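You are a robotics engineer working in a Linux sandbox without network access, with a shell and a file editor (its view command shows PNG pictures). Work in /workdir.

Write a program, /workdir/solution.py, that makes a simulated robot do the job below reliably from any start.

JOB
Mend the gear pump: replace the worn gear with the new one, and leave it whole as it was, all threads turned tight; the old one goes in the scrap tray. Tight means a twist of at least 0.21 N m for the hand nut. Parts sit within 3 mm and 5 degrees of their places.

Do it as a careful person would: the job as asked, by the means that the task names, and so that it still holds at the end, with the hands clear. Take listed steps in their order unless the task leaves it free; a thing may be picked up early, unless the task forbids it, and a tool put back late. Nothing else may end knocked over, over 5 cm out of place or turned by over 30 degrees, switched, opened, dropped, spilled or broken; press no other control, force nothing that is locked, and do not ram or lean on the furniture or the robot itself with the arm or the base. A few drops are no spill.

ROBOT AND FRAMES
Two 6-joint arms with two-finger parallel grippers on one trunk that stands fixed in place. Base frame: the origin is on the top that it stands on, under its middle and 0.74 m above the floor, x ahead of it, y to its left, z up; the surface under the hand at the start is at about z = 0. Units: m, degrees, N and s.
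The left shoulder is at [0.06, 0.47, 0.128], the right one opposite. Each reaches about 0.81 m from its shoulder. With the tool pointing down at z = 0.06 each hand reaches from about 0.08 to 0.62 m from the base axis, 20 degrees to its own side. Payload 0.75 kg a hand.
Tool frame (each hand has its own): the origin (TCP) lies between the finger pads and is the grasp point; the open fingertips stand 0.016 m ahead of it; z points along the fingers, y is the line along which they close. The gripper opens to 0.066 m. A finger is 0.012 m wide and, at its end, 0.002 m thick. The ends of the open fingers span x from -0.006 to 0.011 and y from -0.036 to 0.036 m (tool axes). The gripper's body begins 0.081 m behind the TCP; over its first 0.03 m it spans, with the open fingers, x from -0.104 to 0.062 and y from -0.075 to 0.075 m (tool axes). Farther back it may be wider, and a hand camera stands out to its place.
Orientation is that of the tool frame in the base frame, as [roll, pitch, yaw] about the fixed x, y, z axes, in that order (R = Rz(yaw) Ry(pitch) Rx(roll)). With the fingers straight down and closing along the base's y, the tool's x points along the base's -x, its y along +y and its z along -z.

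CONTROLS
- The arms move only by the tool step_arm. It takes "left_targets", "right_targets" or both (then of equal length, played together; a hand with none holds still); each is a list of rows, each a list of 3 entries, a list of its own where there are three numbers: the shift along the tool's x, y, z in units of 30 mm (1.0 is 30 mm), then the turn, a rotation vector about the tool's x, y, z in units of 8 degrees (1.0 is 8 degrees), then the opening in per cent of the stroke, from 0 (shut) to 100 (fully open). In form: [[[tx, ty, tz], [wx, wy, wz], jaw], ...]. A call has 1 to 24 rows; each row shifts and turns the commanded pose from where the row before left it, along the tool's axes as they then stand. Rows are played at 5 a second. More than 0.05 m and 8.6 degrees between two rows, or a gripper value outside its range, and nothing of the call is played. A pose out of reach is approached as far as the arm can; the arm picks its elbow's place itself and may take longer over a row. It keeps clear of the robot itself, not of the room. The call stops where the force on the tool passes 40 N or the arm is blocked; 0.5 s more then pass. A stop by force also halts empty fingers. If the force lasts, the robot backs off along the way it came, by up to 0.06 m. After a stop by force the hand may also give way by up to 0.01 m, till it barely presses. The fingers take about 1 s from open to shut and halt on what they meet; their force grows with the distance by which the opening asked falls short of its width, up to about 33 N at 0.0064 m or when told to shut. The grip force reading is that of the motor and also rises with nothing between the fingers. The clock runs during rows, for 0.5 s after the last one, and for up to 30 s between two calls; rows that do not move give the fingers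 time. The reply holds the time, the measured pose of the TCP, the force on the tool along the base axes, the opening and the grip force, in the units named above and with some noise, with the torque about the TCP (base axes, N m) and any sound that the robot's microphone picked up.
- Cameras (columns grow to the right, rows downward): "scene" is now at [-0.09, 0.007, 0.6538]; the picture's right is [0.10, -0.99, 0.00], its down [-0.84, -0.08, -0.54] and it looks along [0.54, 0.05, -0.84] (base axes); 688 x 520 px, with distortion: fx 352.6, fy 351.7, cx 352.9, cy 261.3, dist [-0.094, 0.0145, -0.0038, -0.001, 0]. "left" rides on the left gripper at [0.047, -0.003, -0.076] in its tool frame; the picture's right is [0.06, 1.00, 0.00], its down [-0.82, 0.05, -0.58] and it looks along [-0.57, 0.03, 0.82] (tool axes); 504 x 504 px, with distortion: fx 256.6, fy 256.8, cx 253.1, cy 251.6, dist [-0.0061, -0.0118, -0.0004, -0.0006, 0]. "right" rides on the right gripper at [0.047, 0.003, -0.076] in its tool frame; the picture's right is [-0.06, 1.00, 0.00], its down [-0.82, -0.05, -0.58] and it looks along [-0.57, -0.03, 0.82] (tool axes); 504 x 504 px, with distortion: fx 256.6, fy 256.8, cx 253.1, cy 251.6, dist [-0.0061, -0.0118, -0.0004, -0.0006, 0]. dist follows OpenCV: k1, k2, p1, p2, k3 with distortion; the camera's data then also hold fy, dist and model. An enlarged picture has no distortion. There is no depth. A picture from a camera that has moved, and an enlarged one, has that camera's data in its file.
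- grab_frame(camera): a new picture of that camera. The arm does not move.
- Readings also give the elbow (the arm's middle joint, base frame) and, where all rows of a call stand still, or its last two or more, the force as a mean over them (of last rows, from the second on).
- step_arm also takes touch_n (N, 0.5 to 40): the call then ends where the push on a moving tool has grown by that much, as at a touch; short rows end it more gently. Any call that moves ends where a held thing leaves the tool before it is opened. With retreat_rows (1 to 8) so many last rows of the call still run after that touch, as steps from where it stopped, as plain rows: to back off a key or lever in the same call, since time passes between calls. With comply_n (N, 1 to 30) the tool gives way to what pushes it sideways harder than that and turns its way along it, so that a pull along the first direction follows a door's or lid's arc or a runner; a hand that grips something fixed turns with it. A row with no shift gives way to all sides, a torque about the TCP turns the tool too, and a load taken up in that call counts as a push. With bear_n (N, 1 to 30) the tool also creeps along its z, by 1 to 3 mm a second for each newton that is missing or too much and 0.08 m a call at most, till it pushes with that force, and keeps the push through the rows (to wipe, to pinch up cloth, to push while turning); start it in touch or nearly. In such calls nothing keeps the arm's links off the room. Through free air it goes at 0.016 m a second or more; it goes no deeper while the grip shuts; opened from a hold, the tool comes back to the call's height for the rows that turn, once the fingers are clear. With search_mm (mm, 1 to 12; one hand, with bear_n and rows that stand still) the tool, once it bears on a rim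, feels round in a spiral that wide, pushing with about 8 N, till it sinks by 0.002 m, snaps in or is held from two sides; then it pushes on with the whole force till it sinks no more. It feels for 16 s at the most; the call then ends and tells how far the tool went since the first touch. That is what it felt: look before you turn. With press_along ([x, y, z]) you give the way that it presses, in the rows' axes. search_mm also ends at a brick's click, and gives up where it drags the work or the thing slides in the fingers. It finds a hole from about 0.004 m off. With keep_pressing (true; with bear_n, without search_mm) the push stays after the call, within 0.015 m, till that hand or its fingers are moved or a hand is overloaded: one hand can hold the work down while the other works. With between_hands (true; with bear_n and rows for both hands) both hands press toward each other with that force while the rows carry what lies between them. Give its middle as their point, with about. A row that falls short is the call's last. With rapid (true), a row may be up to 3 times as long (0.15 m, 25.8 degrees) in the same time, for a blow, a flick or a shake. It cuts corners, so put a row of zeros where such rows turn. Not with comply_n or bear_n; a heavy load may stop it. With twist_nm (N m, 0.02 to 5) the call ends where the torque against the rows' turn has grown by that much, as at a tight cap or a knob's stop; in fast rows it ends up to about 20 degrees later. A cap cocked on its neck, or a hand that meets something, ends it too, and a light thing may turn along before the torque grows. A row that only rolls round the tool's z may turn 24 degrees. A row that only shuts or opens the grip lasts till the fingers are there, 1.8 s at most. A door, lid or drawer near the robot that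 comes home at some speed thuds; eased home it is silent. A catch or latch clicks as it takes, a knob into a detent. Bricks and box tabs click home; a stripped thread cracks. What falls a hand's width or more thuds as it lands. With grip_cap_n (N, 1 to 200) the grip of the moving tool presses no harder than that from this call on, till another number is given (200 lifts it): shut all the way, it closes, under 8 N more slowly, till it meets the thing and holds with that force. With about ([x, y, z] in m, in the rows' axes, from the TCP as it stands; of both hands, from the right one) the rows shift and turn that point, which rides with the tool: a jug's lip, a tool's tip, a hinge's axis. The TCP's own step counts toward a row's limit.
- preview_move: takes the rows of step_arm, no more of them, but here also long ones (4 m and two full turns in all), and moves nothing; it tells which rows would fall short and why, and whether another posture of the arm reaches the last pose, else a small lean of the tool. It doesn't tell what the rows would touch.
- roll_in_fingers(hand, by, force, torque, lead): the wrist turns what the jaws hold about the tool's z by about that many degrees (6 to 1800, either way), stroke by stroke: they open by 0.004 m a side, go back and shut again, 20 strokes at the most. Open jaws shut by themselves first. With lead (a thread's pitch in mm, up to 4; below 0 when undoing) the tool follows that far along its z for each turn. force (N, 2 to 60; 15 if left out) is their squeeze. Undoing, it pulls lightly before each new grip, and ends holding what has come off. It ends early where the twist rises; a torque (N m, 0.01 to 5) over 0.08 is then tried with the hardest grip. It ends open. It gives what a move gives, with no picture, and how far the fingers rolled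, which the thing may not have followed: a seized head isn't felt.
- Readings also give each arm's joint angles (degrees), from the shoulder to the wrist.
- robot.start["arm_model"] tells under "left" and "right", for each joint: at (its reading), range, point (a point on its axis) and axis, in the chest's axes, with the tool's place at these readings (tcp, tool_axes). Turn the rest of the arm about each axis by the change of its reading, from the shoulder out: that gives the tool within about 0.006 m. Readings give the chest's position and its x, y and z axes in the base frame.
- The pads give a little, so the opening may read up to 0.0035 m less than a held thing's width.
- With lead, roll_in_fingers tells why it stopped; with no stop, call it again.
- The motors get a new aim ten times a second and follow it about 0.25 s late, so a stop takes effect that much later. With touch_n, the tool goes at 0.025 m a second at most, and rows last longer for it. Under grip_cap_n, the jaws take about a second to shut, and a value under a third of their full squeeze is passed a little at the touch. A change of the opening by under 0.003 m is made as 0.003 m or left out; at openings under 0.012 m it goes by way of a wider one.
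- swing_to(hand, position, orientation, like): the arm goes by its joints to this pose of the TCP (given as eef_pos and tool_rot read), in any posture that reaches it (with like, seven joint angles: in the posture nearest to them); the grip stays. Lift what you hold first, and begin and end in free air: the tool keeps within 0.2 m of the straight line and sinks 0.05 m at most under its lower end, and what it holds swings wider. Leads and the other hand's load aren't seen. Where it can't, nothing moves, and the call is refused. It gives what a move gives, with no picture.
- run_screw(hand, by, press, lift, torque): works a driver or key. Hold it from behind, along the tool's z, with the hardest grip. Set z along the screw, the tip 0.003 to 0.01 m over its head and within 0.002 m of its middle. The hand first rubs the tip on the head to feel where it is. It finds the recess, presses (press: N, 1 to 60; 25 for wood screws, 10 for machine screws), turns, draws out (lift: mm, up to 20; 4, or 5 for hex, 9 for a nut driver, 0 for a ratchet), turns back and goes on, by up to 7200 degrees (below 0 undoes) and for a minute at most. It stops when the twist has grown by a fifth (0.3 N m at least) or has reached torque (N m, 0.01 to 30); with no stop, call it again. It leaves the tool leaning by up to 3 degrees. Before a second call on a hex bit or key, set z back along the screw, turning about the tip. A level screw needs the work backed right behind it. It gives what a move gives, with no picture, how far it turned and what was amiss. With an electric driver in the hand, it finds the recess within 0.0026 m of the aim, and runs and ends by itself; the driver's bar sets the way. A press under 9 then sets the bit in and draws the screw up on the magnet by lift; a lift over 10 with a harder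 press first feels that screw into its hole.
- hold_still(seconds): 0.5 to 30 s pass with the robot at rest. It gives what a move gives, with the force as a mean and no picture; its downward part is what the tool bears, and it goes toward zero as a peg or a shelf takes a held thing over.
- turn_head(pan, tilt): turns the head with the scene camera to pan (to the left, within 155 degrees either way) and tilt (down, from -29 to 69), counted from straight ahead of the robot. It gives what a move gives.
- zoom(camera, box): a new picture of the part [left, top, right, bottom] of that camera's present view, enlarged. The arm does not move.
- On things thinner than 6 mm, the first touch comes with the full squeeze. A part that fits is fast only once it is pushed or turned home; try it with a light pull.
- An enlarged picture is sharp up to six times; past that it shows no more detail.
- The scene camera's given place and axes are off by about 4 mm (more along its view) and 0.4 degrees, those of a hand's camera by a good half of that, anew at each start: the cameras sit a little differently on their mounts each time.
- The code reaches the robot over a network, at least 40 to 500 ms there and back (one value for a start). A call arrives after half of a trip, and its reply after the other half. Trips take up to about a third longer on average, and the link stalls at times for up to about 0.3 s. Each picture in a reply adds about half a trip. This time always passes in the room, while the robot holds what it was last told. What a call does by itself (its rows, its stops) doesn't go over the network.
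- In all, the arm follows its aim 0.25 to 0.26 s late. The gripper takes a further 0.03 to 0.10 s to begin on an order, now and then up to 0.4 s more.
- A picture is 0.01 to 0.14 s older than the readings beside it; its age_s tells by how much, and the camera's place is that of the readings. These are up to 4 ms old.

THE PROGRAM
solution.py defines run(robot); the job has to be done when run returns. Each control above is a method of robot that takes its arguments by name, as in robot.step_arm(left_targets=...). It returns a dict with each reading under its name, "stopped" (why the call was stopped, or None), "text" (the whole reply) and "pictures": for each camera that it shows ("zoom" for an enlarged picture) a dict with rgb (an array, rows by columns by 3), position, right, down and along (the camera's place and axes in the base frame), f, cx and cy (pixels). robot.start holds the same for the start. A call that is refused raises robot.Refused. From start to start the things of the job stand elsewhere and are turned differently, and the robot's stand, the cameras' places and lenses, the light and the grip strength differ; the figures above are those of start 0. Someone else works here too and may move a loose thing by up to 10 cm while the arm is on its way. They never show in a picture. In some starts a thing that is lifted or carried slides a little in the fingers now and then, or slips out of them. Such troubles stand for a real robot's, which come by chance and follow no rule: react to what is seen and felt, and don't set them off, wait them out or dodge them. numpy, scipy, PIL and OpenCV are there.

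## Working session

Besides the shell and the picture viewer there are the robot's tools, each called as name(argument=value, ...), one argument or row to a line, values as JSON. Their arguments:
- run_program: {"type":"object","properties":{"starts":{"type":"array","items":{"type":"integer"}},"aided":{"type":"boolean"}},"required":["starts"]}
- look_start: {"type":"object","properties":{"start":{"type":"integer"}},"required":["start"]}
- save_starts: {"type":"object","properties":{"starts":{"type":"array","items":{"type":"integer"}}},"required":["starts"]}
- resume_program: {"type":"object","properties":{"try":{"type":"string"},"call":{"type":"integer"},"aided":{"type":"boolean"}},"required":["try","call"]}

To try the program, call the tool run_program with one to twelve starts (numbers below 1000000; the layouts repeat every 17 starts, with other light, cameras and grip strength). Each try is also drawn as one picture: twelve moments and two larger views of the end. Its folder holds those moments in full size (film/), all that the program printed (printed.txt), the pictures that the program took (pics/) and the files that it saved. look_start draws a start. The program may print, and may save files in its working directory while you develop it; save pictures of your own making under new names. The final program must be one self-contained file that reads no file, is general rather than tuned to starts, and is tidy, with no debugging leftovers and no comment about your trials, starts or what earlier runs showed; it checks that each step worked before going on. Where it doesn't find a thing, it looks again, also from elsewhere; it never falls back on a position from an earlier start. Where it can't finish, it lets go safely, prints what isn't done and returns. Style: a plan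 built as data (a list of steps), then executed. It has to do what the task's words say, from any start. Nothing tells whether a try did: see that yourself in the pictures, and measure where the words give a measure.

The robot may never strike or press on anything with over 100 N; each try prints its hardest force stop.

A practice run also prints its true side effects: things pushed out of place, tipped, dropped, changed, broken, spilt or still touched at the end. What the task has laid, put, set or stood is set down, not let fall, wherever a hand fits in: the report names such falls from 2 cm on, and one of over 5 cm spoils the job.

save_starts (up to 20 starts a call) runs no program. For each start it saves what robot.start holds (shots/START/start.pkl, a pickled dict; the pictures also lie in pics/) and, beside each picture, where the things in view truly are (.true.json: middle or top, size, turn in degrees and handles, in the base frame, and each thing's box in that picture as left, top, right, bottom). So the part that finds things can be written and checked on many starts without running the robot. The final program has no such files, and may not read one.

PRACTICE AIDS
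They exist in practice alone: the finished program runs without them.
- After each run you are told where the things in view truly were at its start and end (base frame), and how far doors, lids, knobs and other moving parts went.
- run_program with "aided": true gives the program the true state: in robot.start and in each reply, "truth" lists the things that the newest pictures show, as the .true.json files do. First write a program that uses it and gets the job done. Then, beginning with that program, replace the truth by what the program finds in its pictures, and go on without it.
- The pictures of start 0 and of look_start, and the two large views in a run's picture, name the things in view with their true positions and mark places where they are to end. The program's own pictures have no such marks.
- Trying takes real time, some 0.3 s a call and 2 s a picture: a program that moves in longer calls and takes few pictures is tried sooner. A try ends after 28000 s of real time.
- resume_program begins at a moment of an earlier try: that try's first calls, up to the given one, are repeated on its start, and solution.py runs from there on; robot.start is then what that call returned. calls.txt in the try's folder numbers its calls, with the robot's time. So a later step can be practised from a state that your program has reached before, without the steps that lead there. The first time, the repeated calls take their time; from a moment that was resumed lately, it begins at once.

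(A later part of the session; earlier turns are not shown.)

View /workdir/work/a.png

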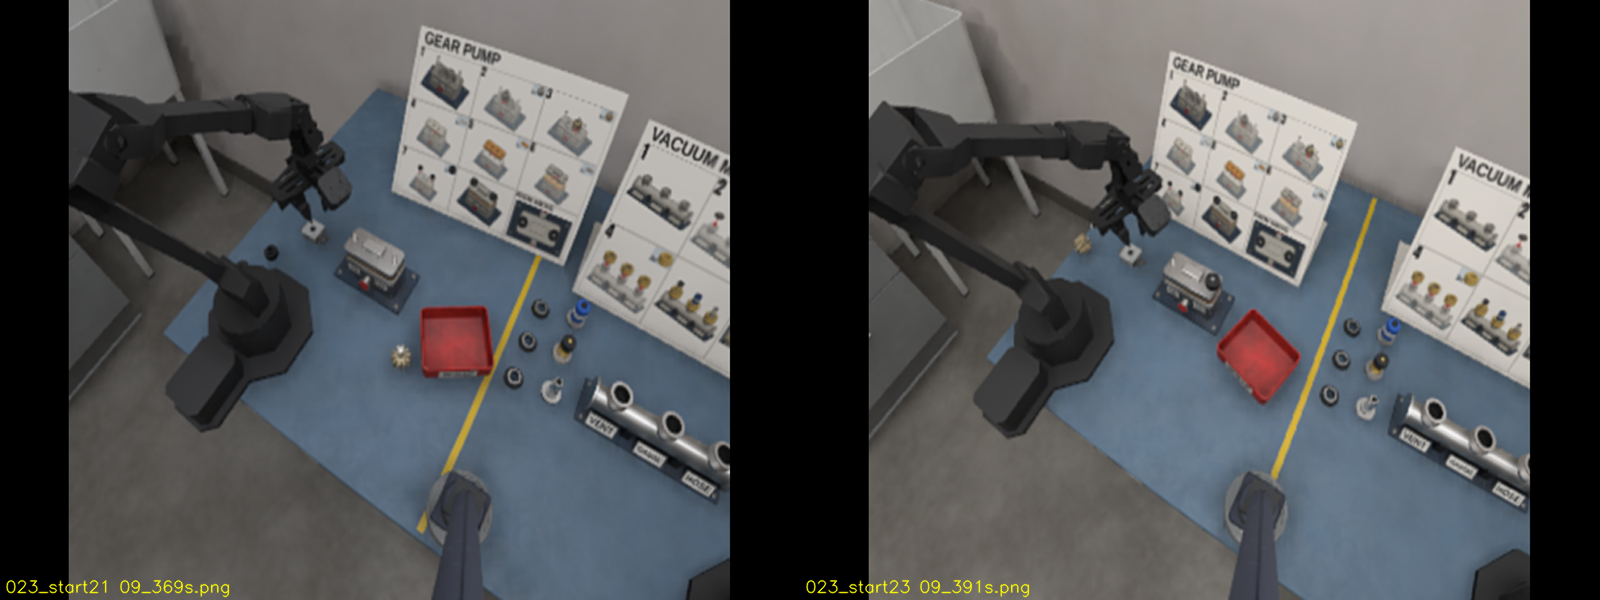

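```bash
cd /workdir && wc -l src/*.py && cat mk
```

```text
   75 src/10_geom.py
  164 src/20_solids.py
   66 src/25_parts.py
  259 src/30_view.py
  230 src/40_arm.py
   74 src/50_eye.py
  131 src/55_things.py
  402 src/60_bench.py
  275 src/70_fitter.py
   50 src/90_plan.py
 1726 total
#!/bin/bash
# mk [job] : build solution.py (with a job: wrapped for development)
cd /workdir
if [ -z "$1" ]; then cat src/*.py > solution.py; else cat src/*.py work/dev.py work/$1.py > solution.py; fi
python3 -m py_compile solution.py && wc -l solution.py
```

```bash
cd /workdir && cat src/10_geom.py src/20_solids.py src/25_parts.py
```

```text
from dataclasses import dataclass
from itertools import combinations, islice

import cv2
import numpy as np
from scipy import linalg, ndimage
from scipy.spatial.transform import Rotation

MM = 1e-3
DEG = np.pi / 180


# ----------------------------------------------------------------------------
# Poses: 4 x 4 matrices. A twist is a shift followed by a rotation vector.
# ----------------------------------------------------------------------------

def make_pose(position=(0, 0, 0), axes=np.eye(3)):
    pose = np.eye(4)
    pose[:3, :3], pose[:3, 3] = axes, position
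    return pose


def shift(x=0.0, y=0.0, z=0.0):
    return make_pose((x, y, z))


def from_twist(twist):
    return make_pose(twist[:3], Rotation.from_rotvec(twist[3:]).as_matrix())


def to_twist(pose):
    return np.r_[pose[:3, 3], Rotation.from_matrix(pose[:3, :3]).as_rotvec()]


def turn(x=0.0, y=0.0, z=0.0):
    return from_twist([0, 0, 0, x, y, z])


def inv(pose):
    return make_pose(-pose[:3, :3].T @ pose[:3, 3], pose[:3, :3].T)


def apply(pose, points):
    return np.asarray(points) @ pose[:3, :3].T + pose[:3, 3]


def level(position, yaw=0.0):
    """The pose of a thing that stands upright."""
    return shift(*position) @ turn(z=yaw)


def downward(position, yaw=0.0):
    """A tool pose with the fingers down and the camera's side toward yaw."""
    return level(position, yaw) @ turn(x=np.pi)


def yaw_of(pose):
    return np.arctan2(pose[1, 0], pose[0, 0])


def tilt_of(pose):
    return np.arccos(np.clip(pose[2, 2], -1, 1))


def wrap(angle, period=2 * np.pi):
    return (angle + period / 2) % period - period / 2


def norm(vector):
    return np.linalg.norm(vector, axis=-1)


def spread(xy, z, tilt, yaw):
    """The covariance of a twist, from standard deviations in millimetres and degrees."""
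    return np.diag([xy * MM, xy * MM, z * MM, tilt * DEG, tilt * DEG, yaw * DEG]) ** 2


# ----------------------------------------------------------------------------
# Solids: they give the edges to look for and tell what they hide.
# ----------------------------------------------------------------------------

def resample(corners, spacing, closed=True):
    """Evenly spaced points along a polyline, with their tangents."""
    corners = np.asarray(corners, float)
    if closed:
        corners = np.vstack([corners, corners[:1]])
    run = np.r_[0, np.cumsum(norm(np.diff(corners, axis=0)))]
    count = max(int(run[-1] / spacing), 20 if closed else 3)
    at = (np.arange(count) + 0.5) * run[-1] / count

    def along(s):
        return np.column_stack([np.interp(s, run, column) for column in corners.T])

    tangents = along(at + 0.2 * MM) - along(at - 0.2 * MM)
    return along(at), tangents / norm(tangents)[:, None]


def lifted(flat, z):
    return np.column_stack([flat, np.full(len(flat), z)])


class Prism:
    """An upright solid on a rounded rectangle; sizes are given in mm.

    shows names its useful edges: (t)op, (h)oles, (b)ottom and the (s)ides of a cylinder.
    """

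    def __init__(self, length, width, corner, z, at=(0, 0), holes=(), shows='th', spacing=2.0):
        self.core = (np.array([length, width]) / 2 - corner) * MM
        self.corner = corner * MM
        self.bottom, self.top = z[0] * MM, z[1] * MM
        self.at = np.array(at) * MM
        self.holes = [(np.array([x * MM, 0]), bore * MM / 2) for x, bore in holes]
        self.shows = shows
        self.rim = resample(self.outline() + self.at, spacing * MM)
        angles = np.linspace(0, 2 * np.pi, 48, endpoint=False)
        ring = np.column_stack([np.cos(angles), -np.sin(angles)])
        self.hole_rims = [resample(at + radius * ring, 1.2 * MM) for at, radius in self.holes]

    def outline(self):
        arcs = []
        for quarter, signs in enumerate([(1, 1), (-1, 1), (-1, -1), (1, -1)]):
            angles = (quarter + np.linspace(0, 1, 13)) * np.pi / 2
            arcs.append(self.core * signs + self.corner * np.column_stack([np.cos(angles), np.sin(angles)]))
        return np.vstack(arcs)

    def gap(self, flat):
        """How far points lie outside the outline."""
        over = np.abs(flat - self.at) - self.core
        return norm(np.maximum(over, 0)) + np.minimum(over.max(-1), 0) - self.corner

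    def edges(self, eye):
        """Points and tangents of the edges that face the eye."""
        near, far = (self.top, self.bottom) if eye[2] > self.bottom else (self.bottom, self.top)
        flat, tangents = self.rim
        found = []
        for p, t in [self.rim] * ('t' in self.shows) + self.hole_rims * ('h' in self.shows):
            found.append((lifted(p, near), lifted(t, 0)))
        if 'b' in self.shows:
            facing = ((eye[:2] - flat) * tangents[:, ::-1] * [1, -1]).sum(1) / norm(eye - lifted(flat, far))
            wide = facing * abs(near - far) > 1.5 * MM
            found.append((lifted(flat[wide], far), lifted(tangents[wide], 0)))
        for x, y in self.sides(eye):
            found.append(resample([(x, y, self.bottom), (x, y, self.top)], 2.5 * MM, closed=False))
        return found

    def sides(self, eye):
        """Where its upright edges stand."""
        away = eye[:2] - self.at
        if 's' not in self.shows or norm(away) < 2 * self.corner:
            return []
        angles = np.arctan2(away[1], away[0]) + np.array([1, -1]) * np.arccos(self.corner / norm(away))
        return self.at + self.corner * np.column_stack([np.cos(angles), np.sin(angles)])

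    def hides(self, points, eye, margin):
        """Which points have this solid between them and the eye."""
        rise = eye[2] - points[:, 2]
        rise = np.where(np.abs(rise) < 1e-6, 1e-6, rise)
        ends = np.sort((np.array([[self.bottom], [self.top]]) - points[:, 2]) / rise, axis=0)
        beyond = (norm(points[:, :2] - self.at) + norm(self.core) + self.corner) / norm(points[:, :2] - eye[:2])
        first, last = np.maximum(ends[0], 0), np.minimum(ends[1], np.minimum(beyond, 1))
        crossing = np.flatnonzero(last - first > 1e-4)
        parts = np.linspace(first[crossing], last[crossing], 9)[..., None]
        flat = points[crossing, :2] * (1 - parts) + eye[:2] * parts
        gap = self.gap(flat)
        for at, radius in self.holes:
            gap = np.maximum(gap, radius - norm(flat - at))
        hidden = np.zeros(len(points), bool)
        hidden[crossing] = (gap < margin).any(0)
        return hidden


class Cog(Prism):
    """A toothed wheel; flank lists the radius and half width along a tooth."""

    def __init__(self, teeth, flank, z):
        self.teeth, self.flank = teeth, np.array(flank) * MM
        super().__init__(2 * flank[-1][0], 2 * flank[-1][0], flank[-1][0], z, shows='tb', spacing=1.0)
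        self.tips = self.outline().reshape(teeth, -1, 2)[:, len(flank) - 1:len(flank) + 1].reshape(-1, 2)

    def sides(self, eye):
        return self.tips if norm(eye[:2]) > 0.6 * norm(eye) else []

    def hides(self, points, eye, margin):
        return super().hides(points, eye, margin - 1.5 * MM * (margin < 0))

    def outline(self):
        tooth = lifted(np.vstack([self.flank * [1, -1], self.flank[::-1]]), 0)
        return np.vstack([apply(turn(z=2 * np.pi * n / self.teeth), tooth)[:, :2] for n in range(self.teeth)])


class Walls(Prism):
    """A prism that is hollow but for its thin sides."""

    def gap(self, flat):
        return np.abs(super().gap(flat) + 2 * MM) - 2 * MM


def cylinder(diameter, z, at=(0, 0), **more):
    return Prism(diameter, diameter, diameter / 2, z, at, **more)


def visible_edges(shape, pose, others=()):
    """The points and tangents of a shape's edges that nothing hides.

    pose and the poses of the others, (shape, pose) pairs, are in the camera's frame.
    """
    eye = inv(pose)[:3, 3]
    found = [(p, t, np.full(len(p), n)) for n, solid in enumerate(shape) for p, t in solid.edges(eye)]
    points, tangents, owner = (np.concatenate(column) for column in zip(*found))
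    hidden = np.zeros(len(points), bool)
    for n, solid in enumerate(shape):
        own = owner == n
        hidden[own] |= solid.hides(points[own], eye, -0.15 * MM)
        hidden[~own] |= solid.hides(points[~own], eye, 0.4 * MM)
    for other, other_pose in others:
        into = inv(other_pose) @ pose
        for solid in other:
            hidden |= solid.hides(apply(into, points), apply(into, eye), 1.2 * MM)
    return points[~hidden], tangents[~hidden]


def carried(things, motion):
    return [(shape, motion @ pose) for shape, pose in things]


def corners_of(shape, pose):
    return apply(pose, np.vstack([lifted(s.rim[0], z) for s in shape for z in (s.bottom, s.top)]))


def clearance(points, things):
    """The least distance of each set of points from these (shape, pose) pairs."""
    least = np.full(points.shape[:-2], np.inf)
    for shape, pose in things:
        local = apply(inv(pose), points)
        for solid in shape:
            beyond = np.maximum(local[..., 2] - solid.top, solid.bottom - local[..., 2])
            least = np.minimum(least, np.maximum(solid.gap(local[..., :2]), beyond).min(-1))
    return least


# ----------------------------------------------------------------------------
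# The shapes of the things, each upright on its own origin with x along its length
# ----------------------------------------------------------------------------

STROKE = 66 * MM
TIP = 15.6 * MM  # the fingertips, ahead of the TCP

STUDS = (46, -46)
POCKETS = (15.4, -15.4)
STUD_TOP = 94.3 * MM
PUMP = ([Prism(159.6, 89.8, 1, (0, 7.4)),
         Prism(115.8, 57.5, 10.2, (7.4, 47.9), holes=[(x, 40) for x in POCKETS], shows='t', spacing=1.5),
         Prism(25, 92, 1, (16, 40), shows='')]
        + [cylinder(6, (10.3, 11.35), (x, y)) for x in (70, -70) for y in (35, -35)]
        + [cylinder(8, (48, 91), (x, 0), shows='') for x in STUDS]
        + [cylinder(6, (93.5, 94.3), (x, 0)) for x in STUDS])
PLATE_HOLES = [(x, 9.55) for x in STUDS] + [(x, 13.3) for x in POCKETS]
WEAR_PLATE = [Prism(113.85, 47.85, 10, (0, 8), holes=PLATE_HOLES, spacing=1.5)]
BEARING_PLATE = [Prism(113.9, 50.95, 10, (0, 10), holes=PLATE_HOLES, spacing=1.5)]
COVER = [Prism(113.4, 53.5, 9.9, (0, 9), holes=[(x, 10) for x in STUDS], spacing=1.5),
         Prism(42, 22, 3, (9, 21), shows='')]
NUT = [cylinder(diameter, z, holes=[(0, 8.4)], shows='thbs', spacing=1.2)
       for diameter, z in [(28.6, (5, 17.2)), (18, (0, 5))]]
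GEAR = [Cog(10, [(10.75, 1.85), (13.6, 2.16), (15.8, 1.81), (17.7, 0.67)], (13.6, 32.4)),
        cylinder(12, (32.4, 48.3), shows='tbs', spacing=1.2), cylinder(9, (48.3, 50)),
        cylinder(12, (1.7, 13.6), shows='tbs', spacing=1.2), cylinder(9, (0, 1.7))]
TRAY = [Walls(129, 109.6, 9.5, (0, 35), spacing=3)]
ROBOT_POST = [cylinder(110, (0, 700))]
ARM_FOOT = [cylinder(220, (0, 15)), cylinder(150, (15, 150))]


class Fingers:
    """The outline of the fingers as the hand's camera sees it, in the tool's frame."""

    INNER_ROOT, TIP_BACK, TIP_FRONT = (-17.44, 4.56, -30), (-1.06, 0, 15.37), (8.94, 0, 15.33)
    TIP_OUTER, OUTER_ROOT = (8.94, 1.69, 15.33), (13.93, 12.94, -10)
    SHADOW = [(-28.3, 7.6, -60), TIP_BACK, TIP_FRONT, TIP_OUTER, (15.9, 17.4, -20),
              (15.9, 90, -20), (-28.3, 90, -60)]

    def __init__(self, opening):
        self.half = opening / 2 - 0.07 * MM

    def place(self, corners, side):
        return (np.array(corners) * MM + [0, self.half, 0]) * [1, side, 1]

    def edges(self, eye):
        lines = [(self.INNER_ROOT, self.TIP_BACK), (self.TIP_BACK, self.TIP_FRONT),
                 (self.TIP_OUTER, self.OUTER_ROOT)]
        return [resample(self.place(line, side), MM, closed=False) for line in lines for side in (1, -1)]

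    def hides(self, points, eye, margin):
        return np.zeros(len(points), bool)


HAND_BODY = np.array([(x, y, z) for x in np.linspace(-0.104, 0.062, 9) for y in np.linspace(-0.075, 0.075, 7)
                      for z in (-0.081, -0.111)]
                     + [(0.05 * np.cos(n), 0.05 * np.sin(n), z) for n in range(6) for z in (-0.17, -0.23)])


def finger_points(opening):
    """Points on the outside of the fingers, in the tool's frame."""
    return np.array([(x, side * y, TIP - rise) for rise in np.arange(0, 91, 10) * MM for side in (1, -1)
                     for x in (-1 * MM - 0.36 * rise, 4 * MM, 9 * MM + 0.2 * rise)
                     for y in (opening / 2, opening / 2 + 2 * MM + 0.45 * rise)])
```

```bash
cd /workdir && cat src/30_view.py src/40_arm.py
```

```text
# ----------------------------------------------------------------------------
# Pictures, and fitting shapes to their edges
# ----------------------------------------------------------------------------

class View:
    """A picture with its lens. pose is the camera's place in the base frame."""

    def __init__(self, picture, mat=np.zeros(3)):
        self.mat = mat
        self.rgb = cv2.GaussianBlur(np.asarray(picture['rgb'], np.float32), (0, 0), 0.7)
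        self.focal = np.array([picture['f'], picture.get('fy', picture['f'])])
        self.centre = np.array([picture['cx'], picture['cy']])
        self.dist = np.asarray(picture.get('dist', np.zeros(5)), float)
        self.size = np.array(self.rgb.shape[1::-1])
        axes = np.column_stack([picture['right'], picture['down'], picture['along']])
        self.pose = make_pose(picture['position'], Rotation.from_matrix(axes).as_matrix())
        self.blocked = np.zeros(self.rgb.shape[:2], np.uint8)

    def project(self, points):
        """Pixels of points given in the camera's frame."""
        depth = np.maximum(points[..., 2], 1e-3)
        x, y = np.clip(points[..., 0] / depth, -1.4, 1.4), np.clip(points[..., 1] / depth, -1.4, 1.4)
        k1, k2, p1, p2, k3 = self.dist
        r2 = x * x + y * y
        gain = 1 + r2 * (k1 + r2 * (k2 + r2 * k3))
        bent = np.stack([x * gain + 2 * p1 * x * y + p2 * (r2 + 2 * x * x),
                         y * gain + 2 * p2 * x * y + p1 * (r2 + 2 * y * y)], -1)
        return bent * self.focal + self.centre

    def pixels_of(self, points):
        """Pixels of points given in the base frame."""
        return self.project(apply(inv(self.pose), points))

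    def shows(self, pixels, border=4):
        inside = ((pixels >= border) & (pixels <= self.size - 1 - border)).all(-1)
        index = np.clip(np.rint(pixels), 0, self.size - 1).astype(int)
        return inside & (self.blocked[index[..., 1], index[..., 0]] == 0)

    def colours(self, pixels):
        return cv2.remap(self.rgb, pixels.astype(np.float32), None, cv2.INTER_LINEAR,
                         borderMode=cv2.BORDER_REPLICATE)

    def tints(self, pixels):
        """Warmth, greenness and brightness beyond the mat's for a table of pixels; NaN where unseen."""
        red, green, blue = np.moveaxis(np.log(self.colours(pixels) + 4), -1, 0)
        tints = np.stack([red - blue, green - (red + blue) / 2, (red + green + blue) / 3], -1)
        return np.where(self.shows(pixels)[..., None], tints - self.mat, np.nan)

    def slid(self, point, pixels):
        """The level shift that moves a point of the camera's frame by so many pixels."""
        ray, up = point + np.r_[pixels / self.focal * point[2], 0], self.pose[2, :3]
        return shift(*ray * (point @ up) / (ray @ up) - point)

    def steps_across(self, pixels, normals, reach):
        """Offsets and strengths of the colour steps along each normal."""
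        offsets = np.arange(-reach - 1, reach + 1.01, 0.5)
        strips = self.colours(pixels[:, None] + offsets[:, None] * normals[:, None])
        slope = ndimage.gaussian_filter1d(norm(strips[:, 2:] - strips[:, :-2]), 0.8, axis=1)
        left, middle, right = slope[:, :-2], slope[:, 1:-1], slope[:, 2:]
        beside = ndimage.maximum_filter1d(middle, 13, axis=1)
        peak = (middle > left) & (middle >= right) & (middle > 3.5) & (middle > 0.25 * beside)
        refined = 0.25 * (left - right) / np.minimum(left - 2 * middle + right, -1e-6)
        return offsets[2:-2] + np.where(peak, refined, 0), np.where(peak, middle, 0)


@dataclass
class Fit:
    pose: np.ndarray         # of the shape, in the camera's frame
    support: float           # share of its visible edges that were found
    count: int               # number of edge points found
    information: np.ndarray  # inverse covariance of a twist in the shape's frame

    @property
    def evidence(self):
        """By how many the edge points that were found outnumber those that were not."""
        return self.count * (2 - 1 / max(self.support, 0.01))


def edges_in(view, shape, pose, others):
    """The edge points of a shape that a picture shows apart from each other, their pixels and their normals."""
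    points, tangents = visible_edges(shape, pose, others)
    pixels = view.project(apply(pose, points))
    ahead = view.project(apply(pose, points + tangents * 0.1 * MM)) - pixels
    normals = ahead[:, ::-1] * [-1, 1] / np.maximum(norm(ahead), 1e-9)[:, None]
    cell = view.focal[0] / norm(pose[:3, 3]) * 0.8 * MM
    kept = np.unique(np.rint(pixels / cell), axis=0, return_index=True)[1]
    return points[kept], pixels[kept], normals[kept]


def fit_edges(view, shape, guess, doubt, others=(), reaches=(8, 5, 3, 2, 1.5), start=None, glare=0.001):
    """Moves a shape from its guessed pose in the camera's frame onto the picture's edges.

    doubt is the guess's covariance; glare is by how many pixels all edges may seem to swell.
    reaches are in pixels, or in steps of 0.3 mm where the picture is finer than the shapes are true.
    """
    pose, swell = guess if start is None else start, 0.0
    prior = linalg.block_diag(np.linalg.inv(doubt), glare ** -2)
    nudges = [from_twist(row) for row in np.eye(6) * 1e-5]
    per_mm = view.focal[0] / norm(pose[:3, 3]) * MM
    for reach in np.multiply(reaches, max(1, 0.3 * per_mm)):
        edges = edges_in(view, shape, pose, carried(others, pose @ inv(guess)))
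        points, pixels, normals = (column[view.shows(edges[1])] for column in edges)
        if len(points) < 12:
            return Fit(guess, 0.0, 0, np.zeros((6, 6)))
        offsets, strength = view.steps_across(pixels, normals, int(reach) + 3)
        merit = strength / (strength + 12)

        def travel(to):
            return ((view.project(apply(to, points)) - pixels) * normals).sum(1)

        slopes = np.column_stack([travel(pose @ nudge) * 1e5 for nudge in nudges] + [np.ones(len(points))])
        each = np.arange(len(points))
        for width in (reach * 0.8, reach * 0.6, reach * 0.45):
            misses = offsets - travel(pose)[:, None] - swell
            liking = merit * np.exp(-0.5 * (misses / width) ** 2)
            best = liking.argmax(1)
            miss, weight = misses[each, best], liking[each, best] / width ** 2
            information = slopes.T @ (slopes * weight[:, None])
            pull = slopes.T @ (weight * miss) - prior @ np.r_[to_twist(inv(guess) @ pose), swell]
            step = np.linalg.solve(information + prior, pull)
            pose, swell = pose @ from_twist(step[:6]), swell + step[6]
    found = (np.abs(miss) < max(0.9, 0.45 * per_mm)) & (weight > 0)
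    return Fit(pose, found.mean(), int(found.sum()), information[:6, :6])


def best_alignment(view, shape, guesses, reach, others=()):
    """The guess that meets the most edges when slid at its height by up to reach pixels, and where to."""
    soft = cv2.GaussianBlur(view.rgb, (0, 0), 1.0)
    across, down = cv2.Sobel(soft, -1, 1, 0) / 8, cv2.Sobel(soft, -1, 0, 1) / 8
    maps = []
    for angle in np.arange(8) * np.pi / 8:
        c, s = np.float32(np.cos(angle)), np.float32(np.sin(angle))
        step = np.maximum(norm(across * c + down * s) - 1.5 * norm(down * c - across * s), 0)
        step = np.where(view.blocked, 0, step / (step + 8))
        maps.append(np.pad(cv2.GaussianBlur(cv2.dilate(step, np.ones((3, 3))), (0, 0), 1.0), reach))
    ranked = []
    for guess in guesses:
        points, pixels, normals = edges_in(view, shape, guess, others)
        inside = ((pixels >= 0) & (pixels <= view.size - 1)).all(1)
        ways = np.rint(np.arctan2(normals[:, 1], normals[:, 0]) * 8 / np.pi).astype(int) % 8
        score = np.zeros((2 * reach + 1, 2 * reach + 1), np.float32)
        for (u, v), way in zip(np.rint(pixels[inside]).astype(int), ways[inside]):
            score += maps[way][v:v + 2 * reach + 1, u:u + 2 * reach + 1]
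        slide = np.array(cv2.minMaxLoc(score)[3]) - reach
        middle = apply(guess, points).mean(0) if len(points) else guess[:3, 3]
        ranked.append((score.max() / (inside.sum() + 10), guess, view.slid(middle, slide) @ guess))
    return max(ranked, key=lambda entry: entry[0])[1:]


def find_shape(view, shape, guesses, slack, doubt, others=(), **options):
    """Fits a shape that is within slack, sideways, of one of these poses of the base frame."""
    guesses = [inv(view.pose) @ guess for guess in guesses]
    reach = int(np.clip(slack * view.focal[0] / guesses[0][2, 3], 4, 110))
    guess, start = best_alignment(view, shape, guesses, reach, others)
    if reach > 20:
        up = start[:3, :3].T @ view.pose[2, :3]
        turns = [start @ turn(*up * k * DEG) for k in (0, -2, 2)]
        start = best_alignment(view, shape, turns, 12, carried(others, start @ inv(guess)))[1]
    return fit_edges(view, shape, guess, doubt, others, start=start, **options)


# ----------------------------------------------------------------------------
# Colours, each told by how it differs from the mat in the same camera
# ----------------------------------------------------------------------------

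@dataclass
class Colour:
    warmth: float
    green: float
    darkest: float
    brightest: float
    play: float

    def likeness(self, tints):
        warmth, green, brightness = np.moveaxis(tints, -1, 0)
        shade = brightness - np.clip(brightness, self.darkest, self.brightest)
        off = ((warmth - self.warmth) ** 2 + 3 * (green - self.green) ** 2) / self.play ** 2 + (shade / 0.15) ** 2
        return np.nan_to_num(np.exp(-0.5 * off))


MAT = Colour(0, 0, -0.5, 0.5, 0.1)
BLACK = Colour(0.28, -0.02, -2.0, -0.35, 0.11)
STEEL = Colour(0.33, -0.01, -0.1, 1.2, 0.11)
WHITE = Colour(0.31, 0, 0.15, 1.2, 0.11)
BRONZE = Colour(0.93, 0.09, -0.2, 0.7, 0.2)
BRASS = Colour(0.56, 0.04, -0.3, 0.8, 0.11)
BROWN = Colour(0.65, -0.02, -1.4, -0.4, 0.14)
PAPER = Colour(0.33, 0, 0.45, 2, 0.15)
RED = Colour(1.12, -0.41, -0.6, 0.3, 0.3)

CELL = 3 * MM
AREA = np.stack(np.meshgrid(np.arange(-0.09, 0.6, CELL), np.arange(-0.12, 0.63, CELL), indexing='ij'), -1)


def tints_over(view, height):
    """The colours of the left arm's area, as if all that is seen lay at this height."""
    return view.tints(view.pixels_of(np.dstack([AREA, np.full(AREA.shape[:2], height)])))


def filled(size, corners):
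    """A table that is true between these corners, given by column and row."""
    hull = cv2.convexHull(np.ascontiguousarray(np.rint(corners * 16), np.int32))
    return cv2.fillConvexPoly(np.zeros(size, np.uint8), hull, 1, shift=4) > 0


def covered(points):
    """The cells of the area that lie between these points."""
    return filled(AREA.shape[:2], ((points[:, :2] - AREA[0, 0]) / CELL)[:, ::-1])


def value_at(table, points):
    """Looks points up in a table over the area."""
    cells = (points[..., :2] - AREA[0, 0]) / CELL
    return ndimage.map_coordinates(table, np.moveaxis(cells, -1, 0), order=0, mode='nearest')


def mat_tint(view):
    """The colour of the mat, which is the largest and bluest thing in view."""
    tints = tints_over(view, 0).reshape(-1, 3)
    tints = tints[np.isfinite(tints[:, 0])]
    return np.median(tints[np.abs(tints[:, 0] - np.percentile(tints[:, 0], 20)) < 0.1], axis=0)


def patches(view, colour, size, height):
    """The places and strengths of patches with this colour and size, the clearest first."""
    likeness = colour.likeness(tints_over(view, height))
    middle, around = (ndimage.gaussian_filter(likeness, size / CELL * part) for part in (0.3, 0.7))
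    score = middle - around
    peaks = (score == ndimage.maximum_filter(score, int(size / CELL))) & (score > 0.06)
    order = np.argsort(-score[peaks])
    return list(zip(AREA[peaks][order], score[peaks][order]))


def best_outlines(view, shape, colour, guesses, slack):
    """Guesses that each lean another way, slid by up to slack so that their outline covers the colour; the best first.

    The shape's first solid has that colour; the others may be of steel.
    """
    reach = 12
    step = max(2, slack * view.focal[0] / norm((guesses[0] - view.pose)[:3, 3]) / reach)
    tints = view.tints(np.dstack(np.meshgrid(*(np.arange(0, size, step) for size in view.size))))
    own = colour.likeness(tints)
    gains = [np.pad((np.minimum(likeness, 0.4) - 0.2) * np.isfinite(tints[..., 0]), reach).astype(np.float32)
             for likeness in (own, np.maximum(own, STEEL.likeness(tints)))]
    ranked = []
    for guess in guesses:
        body, *more = (filled(own.shape, view.pixels_of(corners_of([solid], guess)) / step) for solid in shape)
        masks = body, np.any([body] + more, 0) & ~body
        score = sum(cv2.matchTemplate(gain, mask.astype(np.float32), cv2.TM_CCORR) for gain, mask in zip(gains, masks))
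        slide = (np.array(cv2.minMaxLoc(score)[3]) - reach) * step
        seen = inv(view.pose) @ guess
        ranked.append((score.max(), view.pose @ view.slid(seen[:3, 3], slide) @ seen))
    best = []
    for _, pose in sorted(ranked, key=lambda entry: -entry[0]):
        if all(tilt_of(inv(pose) @ other) > 12 * DEG for other in best):
            best.append(pose)
            yield pose


# ----------------------------------------------------------------------------
# The arm: its readings are corrected by what its camera sees, and its commands
# lead each joint by that joint's friction.
# ----------------------------------------------------------------------------

JOINTS = [0, 1, 3, 4, 5, 6]
JOINT_STIFFNESS = 200  # N m per radian
WRIST_END = 165 * DEG


class Trouble(Exception):
    """A step did not come out as it should."""


class Arm:
    def __init__(self, robot):
        self.robot = robot
        model = robot.start['arm_model']['left']
        chest = make_pose(robot.start['chest position'], np.transpose(robot.start['chest axes']))
        self.pivots = apply(chest, model['point'])[JOINTS]
        axes = np.array(model['axis'])[JOINTS] @ chest[:3, :3].T
        self.axes = axes / norm(axes)[:, None]
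        self.model_angles = np.array(model['at'])[JOINTS] * DEG
        self.ranges = np.array(model['range'])[JOINTS] * DEG
        tool_axes = Rotation.from_matrix(np.transpose(model['tool_axes'])).as_matrix()
        self.model_pose = chest @ make_pose(model['tcp'], tool_axes)
        self.sightings = []
        self.usual_leads = np.array([[-0.25, -1.6, -0.65, -0.25, -0.35, -0.3],
                                     [0.25, 0.05, 0.05, 0.3, 0.3, 0.3]]) * DEG
        self.leads = self.usual_leads.copy()
        self.load = 0.0
        self.rows = []
        self.note(robot.start)
        self.jaw = min(self.opening, STROKE)
        self.anchor()

    def note(self, reply):
        self.reply = reply
        axes = Rotation.from_euler('xyz', reply['left_tool_rot'], degrees=True).as_matrix()
        self.reading = make_pose(reply['left_eef_pos'], axes)
        self.angles = np.array(reply['left_joint angles'])[JOINTS] * DEG
        self.opening = reply['left_opening']
        self.holding = self.opening > 3 * MM and reply['left_grasp_force'] > 8
        self.pull = -reply['left_contact_force'][2]
        self.torque = reply['left_moment'][2]

    def chain(self, angles):
        """The tool's pose at these joint angles, and the twist that each joint gives it."""
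        moved, lines = np.eye(4), []
        for pivot, axis, angle in zip(self.pivots, self.axes, angles - self.model_angles):
            lines.append((apply(moved, pivot), moved[:3, :3] @ axis))
            moved = moved @ shift(*pivot) @ turn(*axis * angle) @ shift(*-pivot)
        pose = moved @ self.model_pose
        pivots, axes = map(np.array, zip(*lines))
        pivots, axes = apply(inv(pose), pivots), axes @ pose[:3, :3]
        return pose, np.hstack([np.cross(pivots, axes), axes]).T

    def angles_for(self, reading):
        """The joint angles, near the present ones, at which the tool would read like this."""
        angles = self.angles
        goal = self.chain(angles)[0] @ inv(self.reading) @ reading
        for _ in range(25):
            pose, jacobian = self.chain(angles)
            step = np.linalg.lstsq(jacobian, to_twist(inv(pose) @ goal), rcond=1e-4)[0]
            angles = angles + step / max(1, np.abs(step).max() / 0.35)
            if np.abs(step).max() < 1e-5:
                break
        return wrap(angles)

    def error_at(self, angles):
        """The twist from the read to the true tool pose in this posture, with its covariance."""
        jacobian = self.chain(angles)[1]
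        information, pull = np.eye(6) / (3 * DEG) ** 2, np.zeros(6)
        apart = [norm((angles - posture) * [0.6, 1, 1, 1, 1, 0.3]) + 0.05 * abs(load - self.load)
                 for posture, load, _, _ in self.sightings]
        for rank, index in enumerate(np.argsort(apart)[:8]):
            offsets, certainty = self.sightings[index][2:]
            drift = (0.03 * DEG + 0.01 * apart[index]) ** 2 * (1 + rank)
            weight = np.linalg.solve(np.eye(6) + certainty * drift, certainty)
            information, pull = information + weight, pull + weight @ offsets
        covariance = np.linalg.inv(information)
        return jacobian @ covariance @ pull, jacobian @ covariance @ jacobian.T

    def learn(self, reading, true_pose, information):
        """Keeps a sighting of the tool's true pose as offsets of the joints."""
        angles = self.angles_for(reading)
        jacobian = self.chain(angles)[1]
        offsets = np.linalg.solve(jacobian, to_twist(inv(reading) @ true_pose))
        self.sightings.append((angles, self.load, offsets, jacobian.T @ information @ jacobian))

    @property
    def pose(self):
        """Where the tool truly is."""
        return self.reading @ from_twist(self.error_at(self.angles)[0])

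    def reading_for(self, pose):
        reading = pose
        for _ in range(2):
            reading = pose @ inv(from_twist(self.error_at(self.angles_for(reading))[0]))
        return reading

    def bearing(self, place):
        """The direction from the shoulder to a place."""
        return np.arctan2(*(place - self.pivots[0, :2])[::-1])

    def reaches(self, pose):
        angles = self.angles_for(pose)
        margin = np.minimum(angles - self.ranges[:, 0], self.ranges[:, 1] - angles).min()
        easy_wrist = abs(angles[3]) < 70 * DEG and angles[4] > 25 * DEG
        return (margin > 6 * DEG and easy_wrist and norm(pose[:2, 3] - self.pivots[0, :2]) > 0.12
                and norm(self.chain(angles)[0][:3, 3] - pose[:3, 3]) < 5 * MM)

    def led(self, reading, angles, urge=0):
        """The command for this reading, as each joint is urged on (1), back (-1) or not at all."""
        pose, jacobian = self.chain(angles)
        rest = self.leads.mean(0)
        lead = rest + np.abs(urge) * (np.where(urge > 0, self.leads[1], self.leads[0]) - rest)
        lead[:3] += pose[2, :3] @ jacobian[:3, :3] * self.load / JOINT_STIFFNESS
        return reading @ from_twist(jacobian @ lead)

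    def anchor(self):
        """Gives the arm a command that is exactly known, which a stop leaves it without."""
        self.command, rest = self.reading, self.led(self.reading, self.angles)
        self.note(self.robot.swing_to(
            hand='left', position=rest[:3, 3].tolist(), like=self.reply['left_joint angles'],
            orientation=Rotation.from_matrix(rest[:3, :3]).as_euler('xyz', degrees=True).tolist()))
        self.command = rest

    def queue(self, pose, pace=25 * MM, roll=0.0, turn_pace=8 * DEG):
        """Adds rows that go straight to this command, rolling by about that angle."""
        start = self.command
        way, change = pose[:3, 3] - start[:3, 3], inv(start) @ pose
        roll += wrap(np.arctan2(change[1, 0] - change[0, 1], change[0, 0] + change[1, 1]) - roll)
        lean = to_twist(change @ turn(z=-roll))[3:]
        count = np.ceil(max(norm(way) / pace, np.hypot(norm(lean), roll) / turn_pace, 1))
        for part in np.arange(1, count + 1) / count:
            pose = shift(*way * part) @ start @ turn(*lean * part) @ turn(z=roll * part)
            step = to_twist(inv(self.command) @ pose).round(9)
            self.rows.append([(step[:3] / 0.03).tolist(), (step[3:] / (8 * DEG)).tolist(),
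                              float(np.clip(100 * self.jaw / STROKE, 0, 100))])
            self.command = pose

    def queue_rest(self, pose=None):
        """Adds a row after which the arm pushes no way where it is, or once it is in this pose."""
        self.queue(self.led(self.reading, self.angles) if pose is None else self.led(*self.aim(pose)[:2]))

    def queue_jaw(self, width):
        self.jaw = width
        self.queue(self.command)
        self.queue(self.command)

    def queue_roll(self, angle, pace=None):
        self.queue(self.command @ turn(z=angle), roll=angle, turn_pace=pace or 23.8 * DEG)

    def play(self, **options):
        """Plays the queued rows. Tells whether all were played; only an asked-for stop may end them."""
        rows, self.rows = self.rows, []
        for first in range(0, len(rows), 24):
            self.note(self.robot.step_arm(left_targets=rows[first:first + 24], **options))
            stop = 'a pose is out of reach' if 'out of reach' in self.reply['text'] else self.reply['stopped']
            if stop:
                self.anchor()
                if 'asked' not in stop:
                    raise Trouble(stop)
                return False
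        return True

    def aim(self, pose):
        """The reading and joint angles for a true pose, and the roll that leads there."""
        goal = self.reading_for(pose)
        angles = self.angles_for(goal)
        if (angles < self.ranges[:, 0]).any() or (angles > self.ranges[:, 1]).any():
            raise Trouble('a pose is out of reach')
        return goal, angles, (angles - self.angles) @ [1, 0, 0, 0, 0, -1]

    def left_over(self, goal):
        twist = to_twist(inv(self.reading) @ goal)
        if norm(twist[:3]) > 20 * MM or norm(twist[3:]) > 6 * DEG:
            raise Trouble('the arm fell short of a pose')
        return twist

    def push(self, pose, pace=25 * MM, **options):
        """One straight move to a true pose; it may end in touch with something."""
        goal, angles, roll = self.aim(pose)
        urge = np.clip((angles - self.angles) / (0.15 * DEG), -1, 1)
        if norm(goal[:3, 3] - self.reading[:3, 3]) > pace:
            self.queue(self.led(self.reading, self.angles, urge))
        self.queue(self.led(goal, angles, urge), pace, roll)
        return self.play(**options)

    def move(self, pose, pace=25 * MM, **options):
        """One straight move through free air. What is left over refines the leads."""
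        goal, angles, _ = self.aim(pose)
        urge = np.clip((angles - self.angles) / (0.15 * DEG), -1, 1)
        if not self.push(pose, pace, **options):
            raise Trouble('the hand met something')
        left_over = np.linalg.solve(self.chain(self.angles)[1], self.left_over(goal))
        self.leads += 0.4 * np.clip(left_over, -0.3 * DEG, 0.3 * DEG) * np.array([1 - urge, 1 + urge]) / 2
        self.leads = np.clip(self.leads, self.usual_leads - 0.8 * DEG, self.usual_leads + 0.8 * DEG)

    def travel(self, pose, height):
        """Up to this height, across and down to within a few mm of a true pose."""
        goal, angles, roll = self.aim(pose)
        rise, drop = (max(height - end[2, 3], 0) for end in (self.pose, pose))
        self.queue(shift(z=rise) @ self.led(self.reading, self.angles))
        self.queue(self.command)
        spin = self.angles[5] - angles[5]
        if abs(spin) > 40 * DEG:
            self.queue_roll(spin)
            roll -= spin
        end = self.led(goal, angles)
        self.queue(shift(z=drop) @ end, 30 * MM, roll)
        self.queue(self.command)
        self.queue(end)
        self.play()
        self.left_over(goal)

    def miss(self, pose, ahead):
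        """How far a point ahead of the TCP is from where this pose has it: sideways, up, tilted, turned."""
        off = to_twist(inv(pose @ shift(z=ahead)) @ self.pose @ shift(z=ahead))
        return np.array([norm(off[:2]), abs(off[2]), norm(off[3:5]), abs(off[5])])

    def settle(self, pose, within, tries=5, ahead=TIP):
        """Corrects until the tool is within so many mm and degrees of the pose."""
        for _ in range(tries):
            if (self.miss(pose, ahead) < np.multiply(within, [MM, MM, DEG, DEG])).all():
                return
            self.move(pose, 12 * MM)
```

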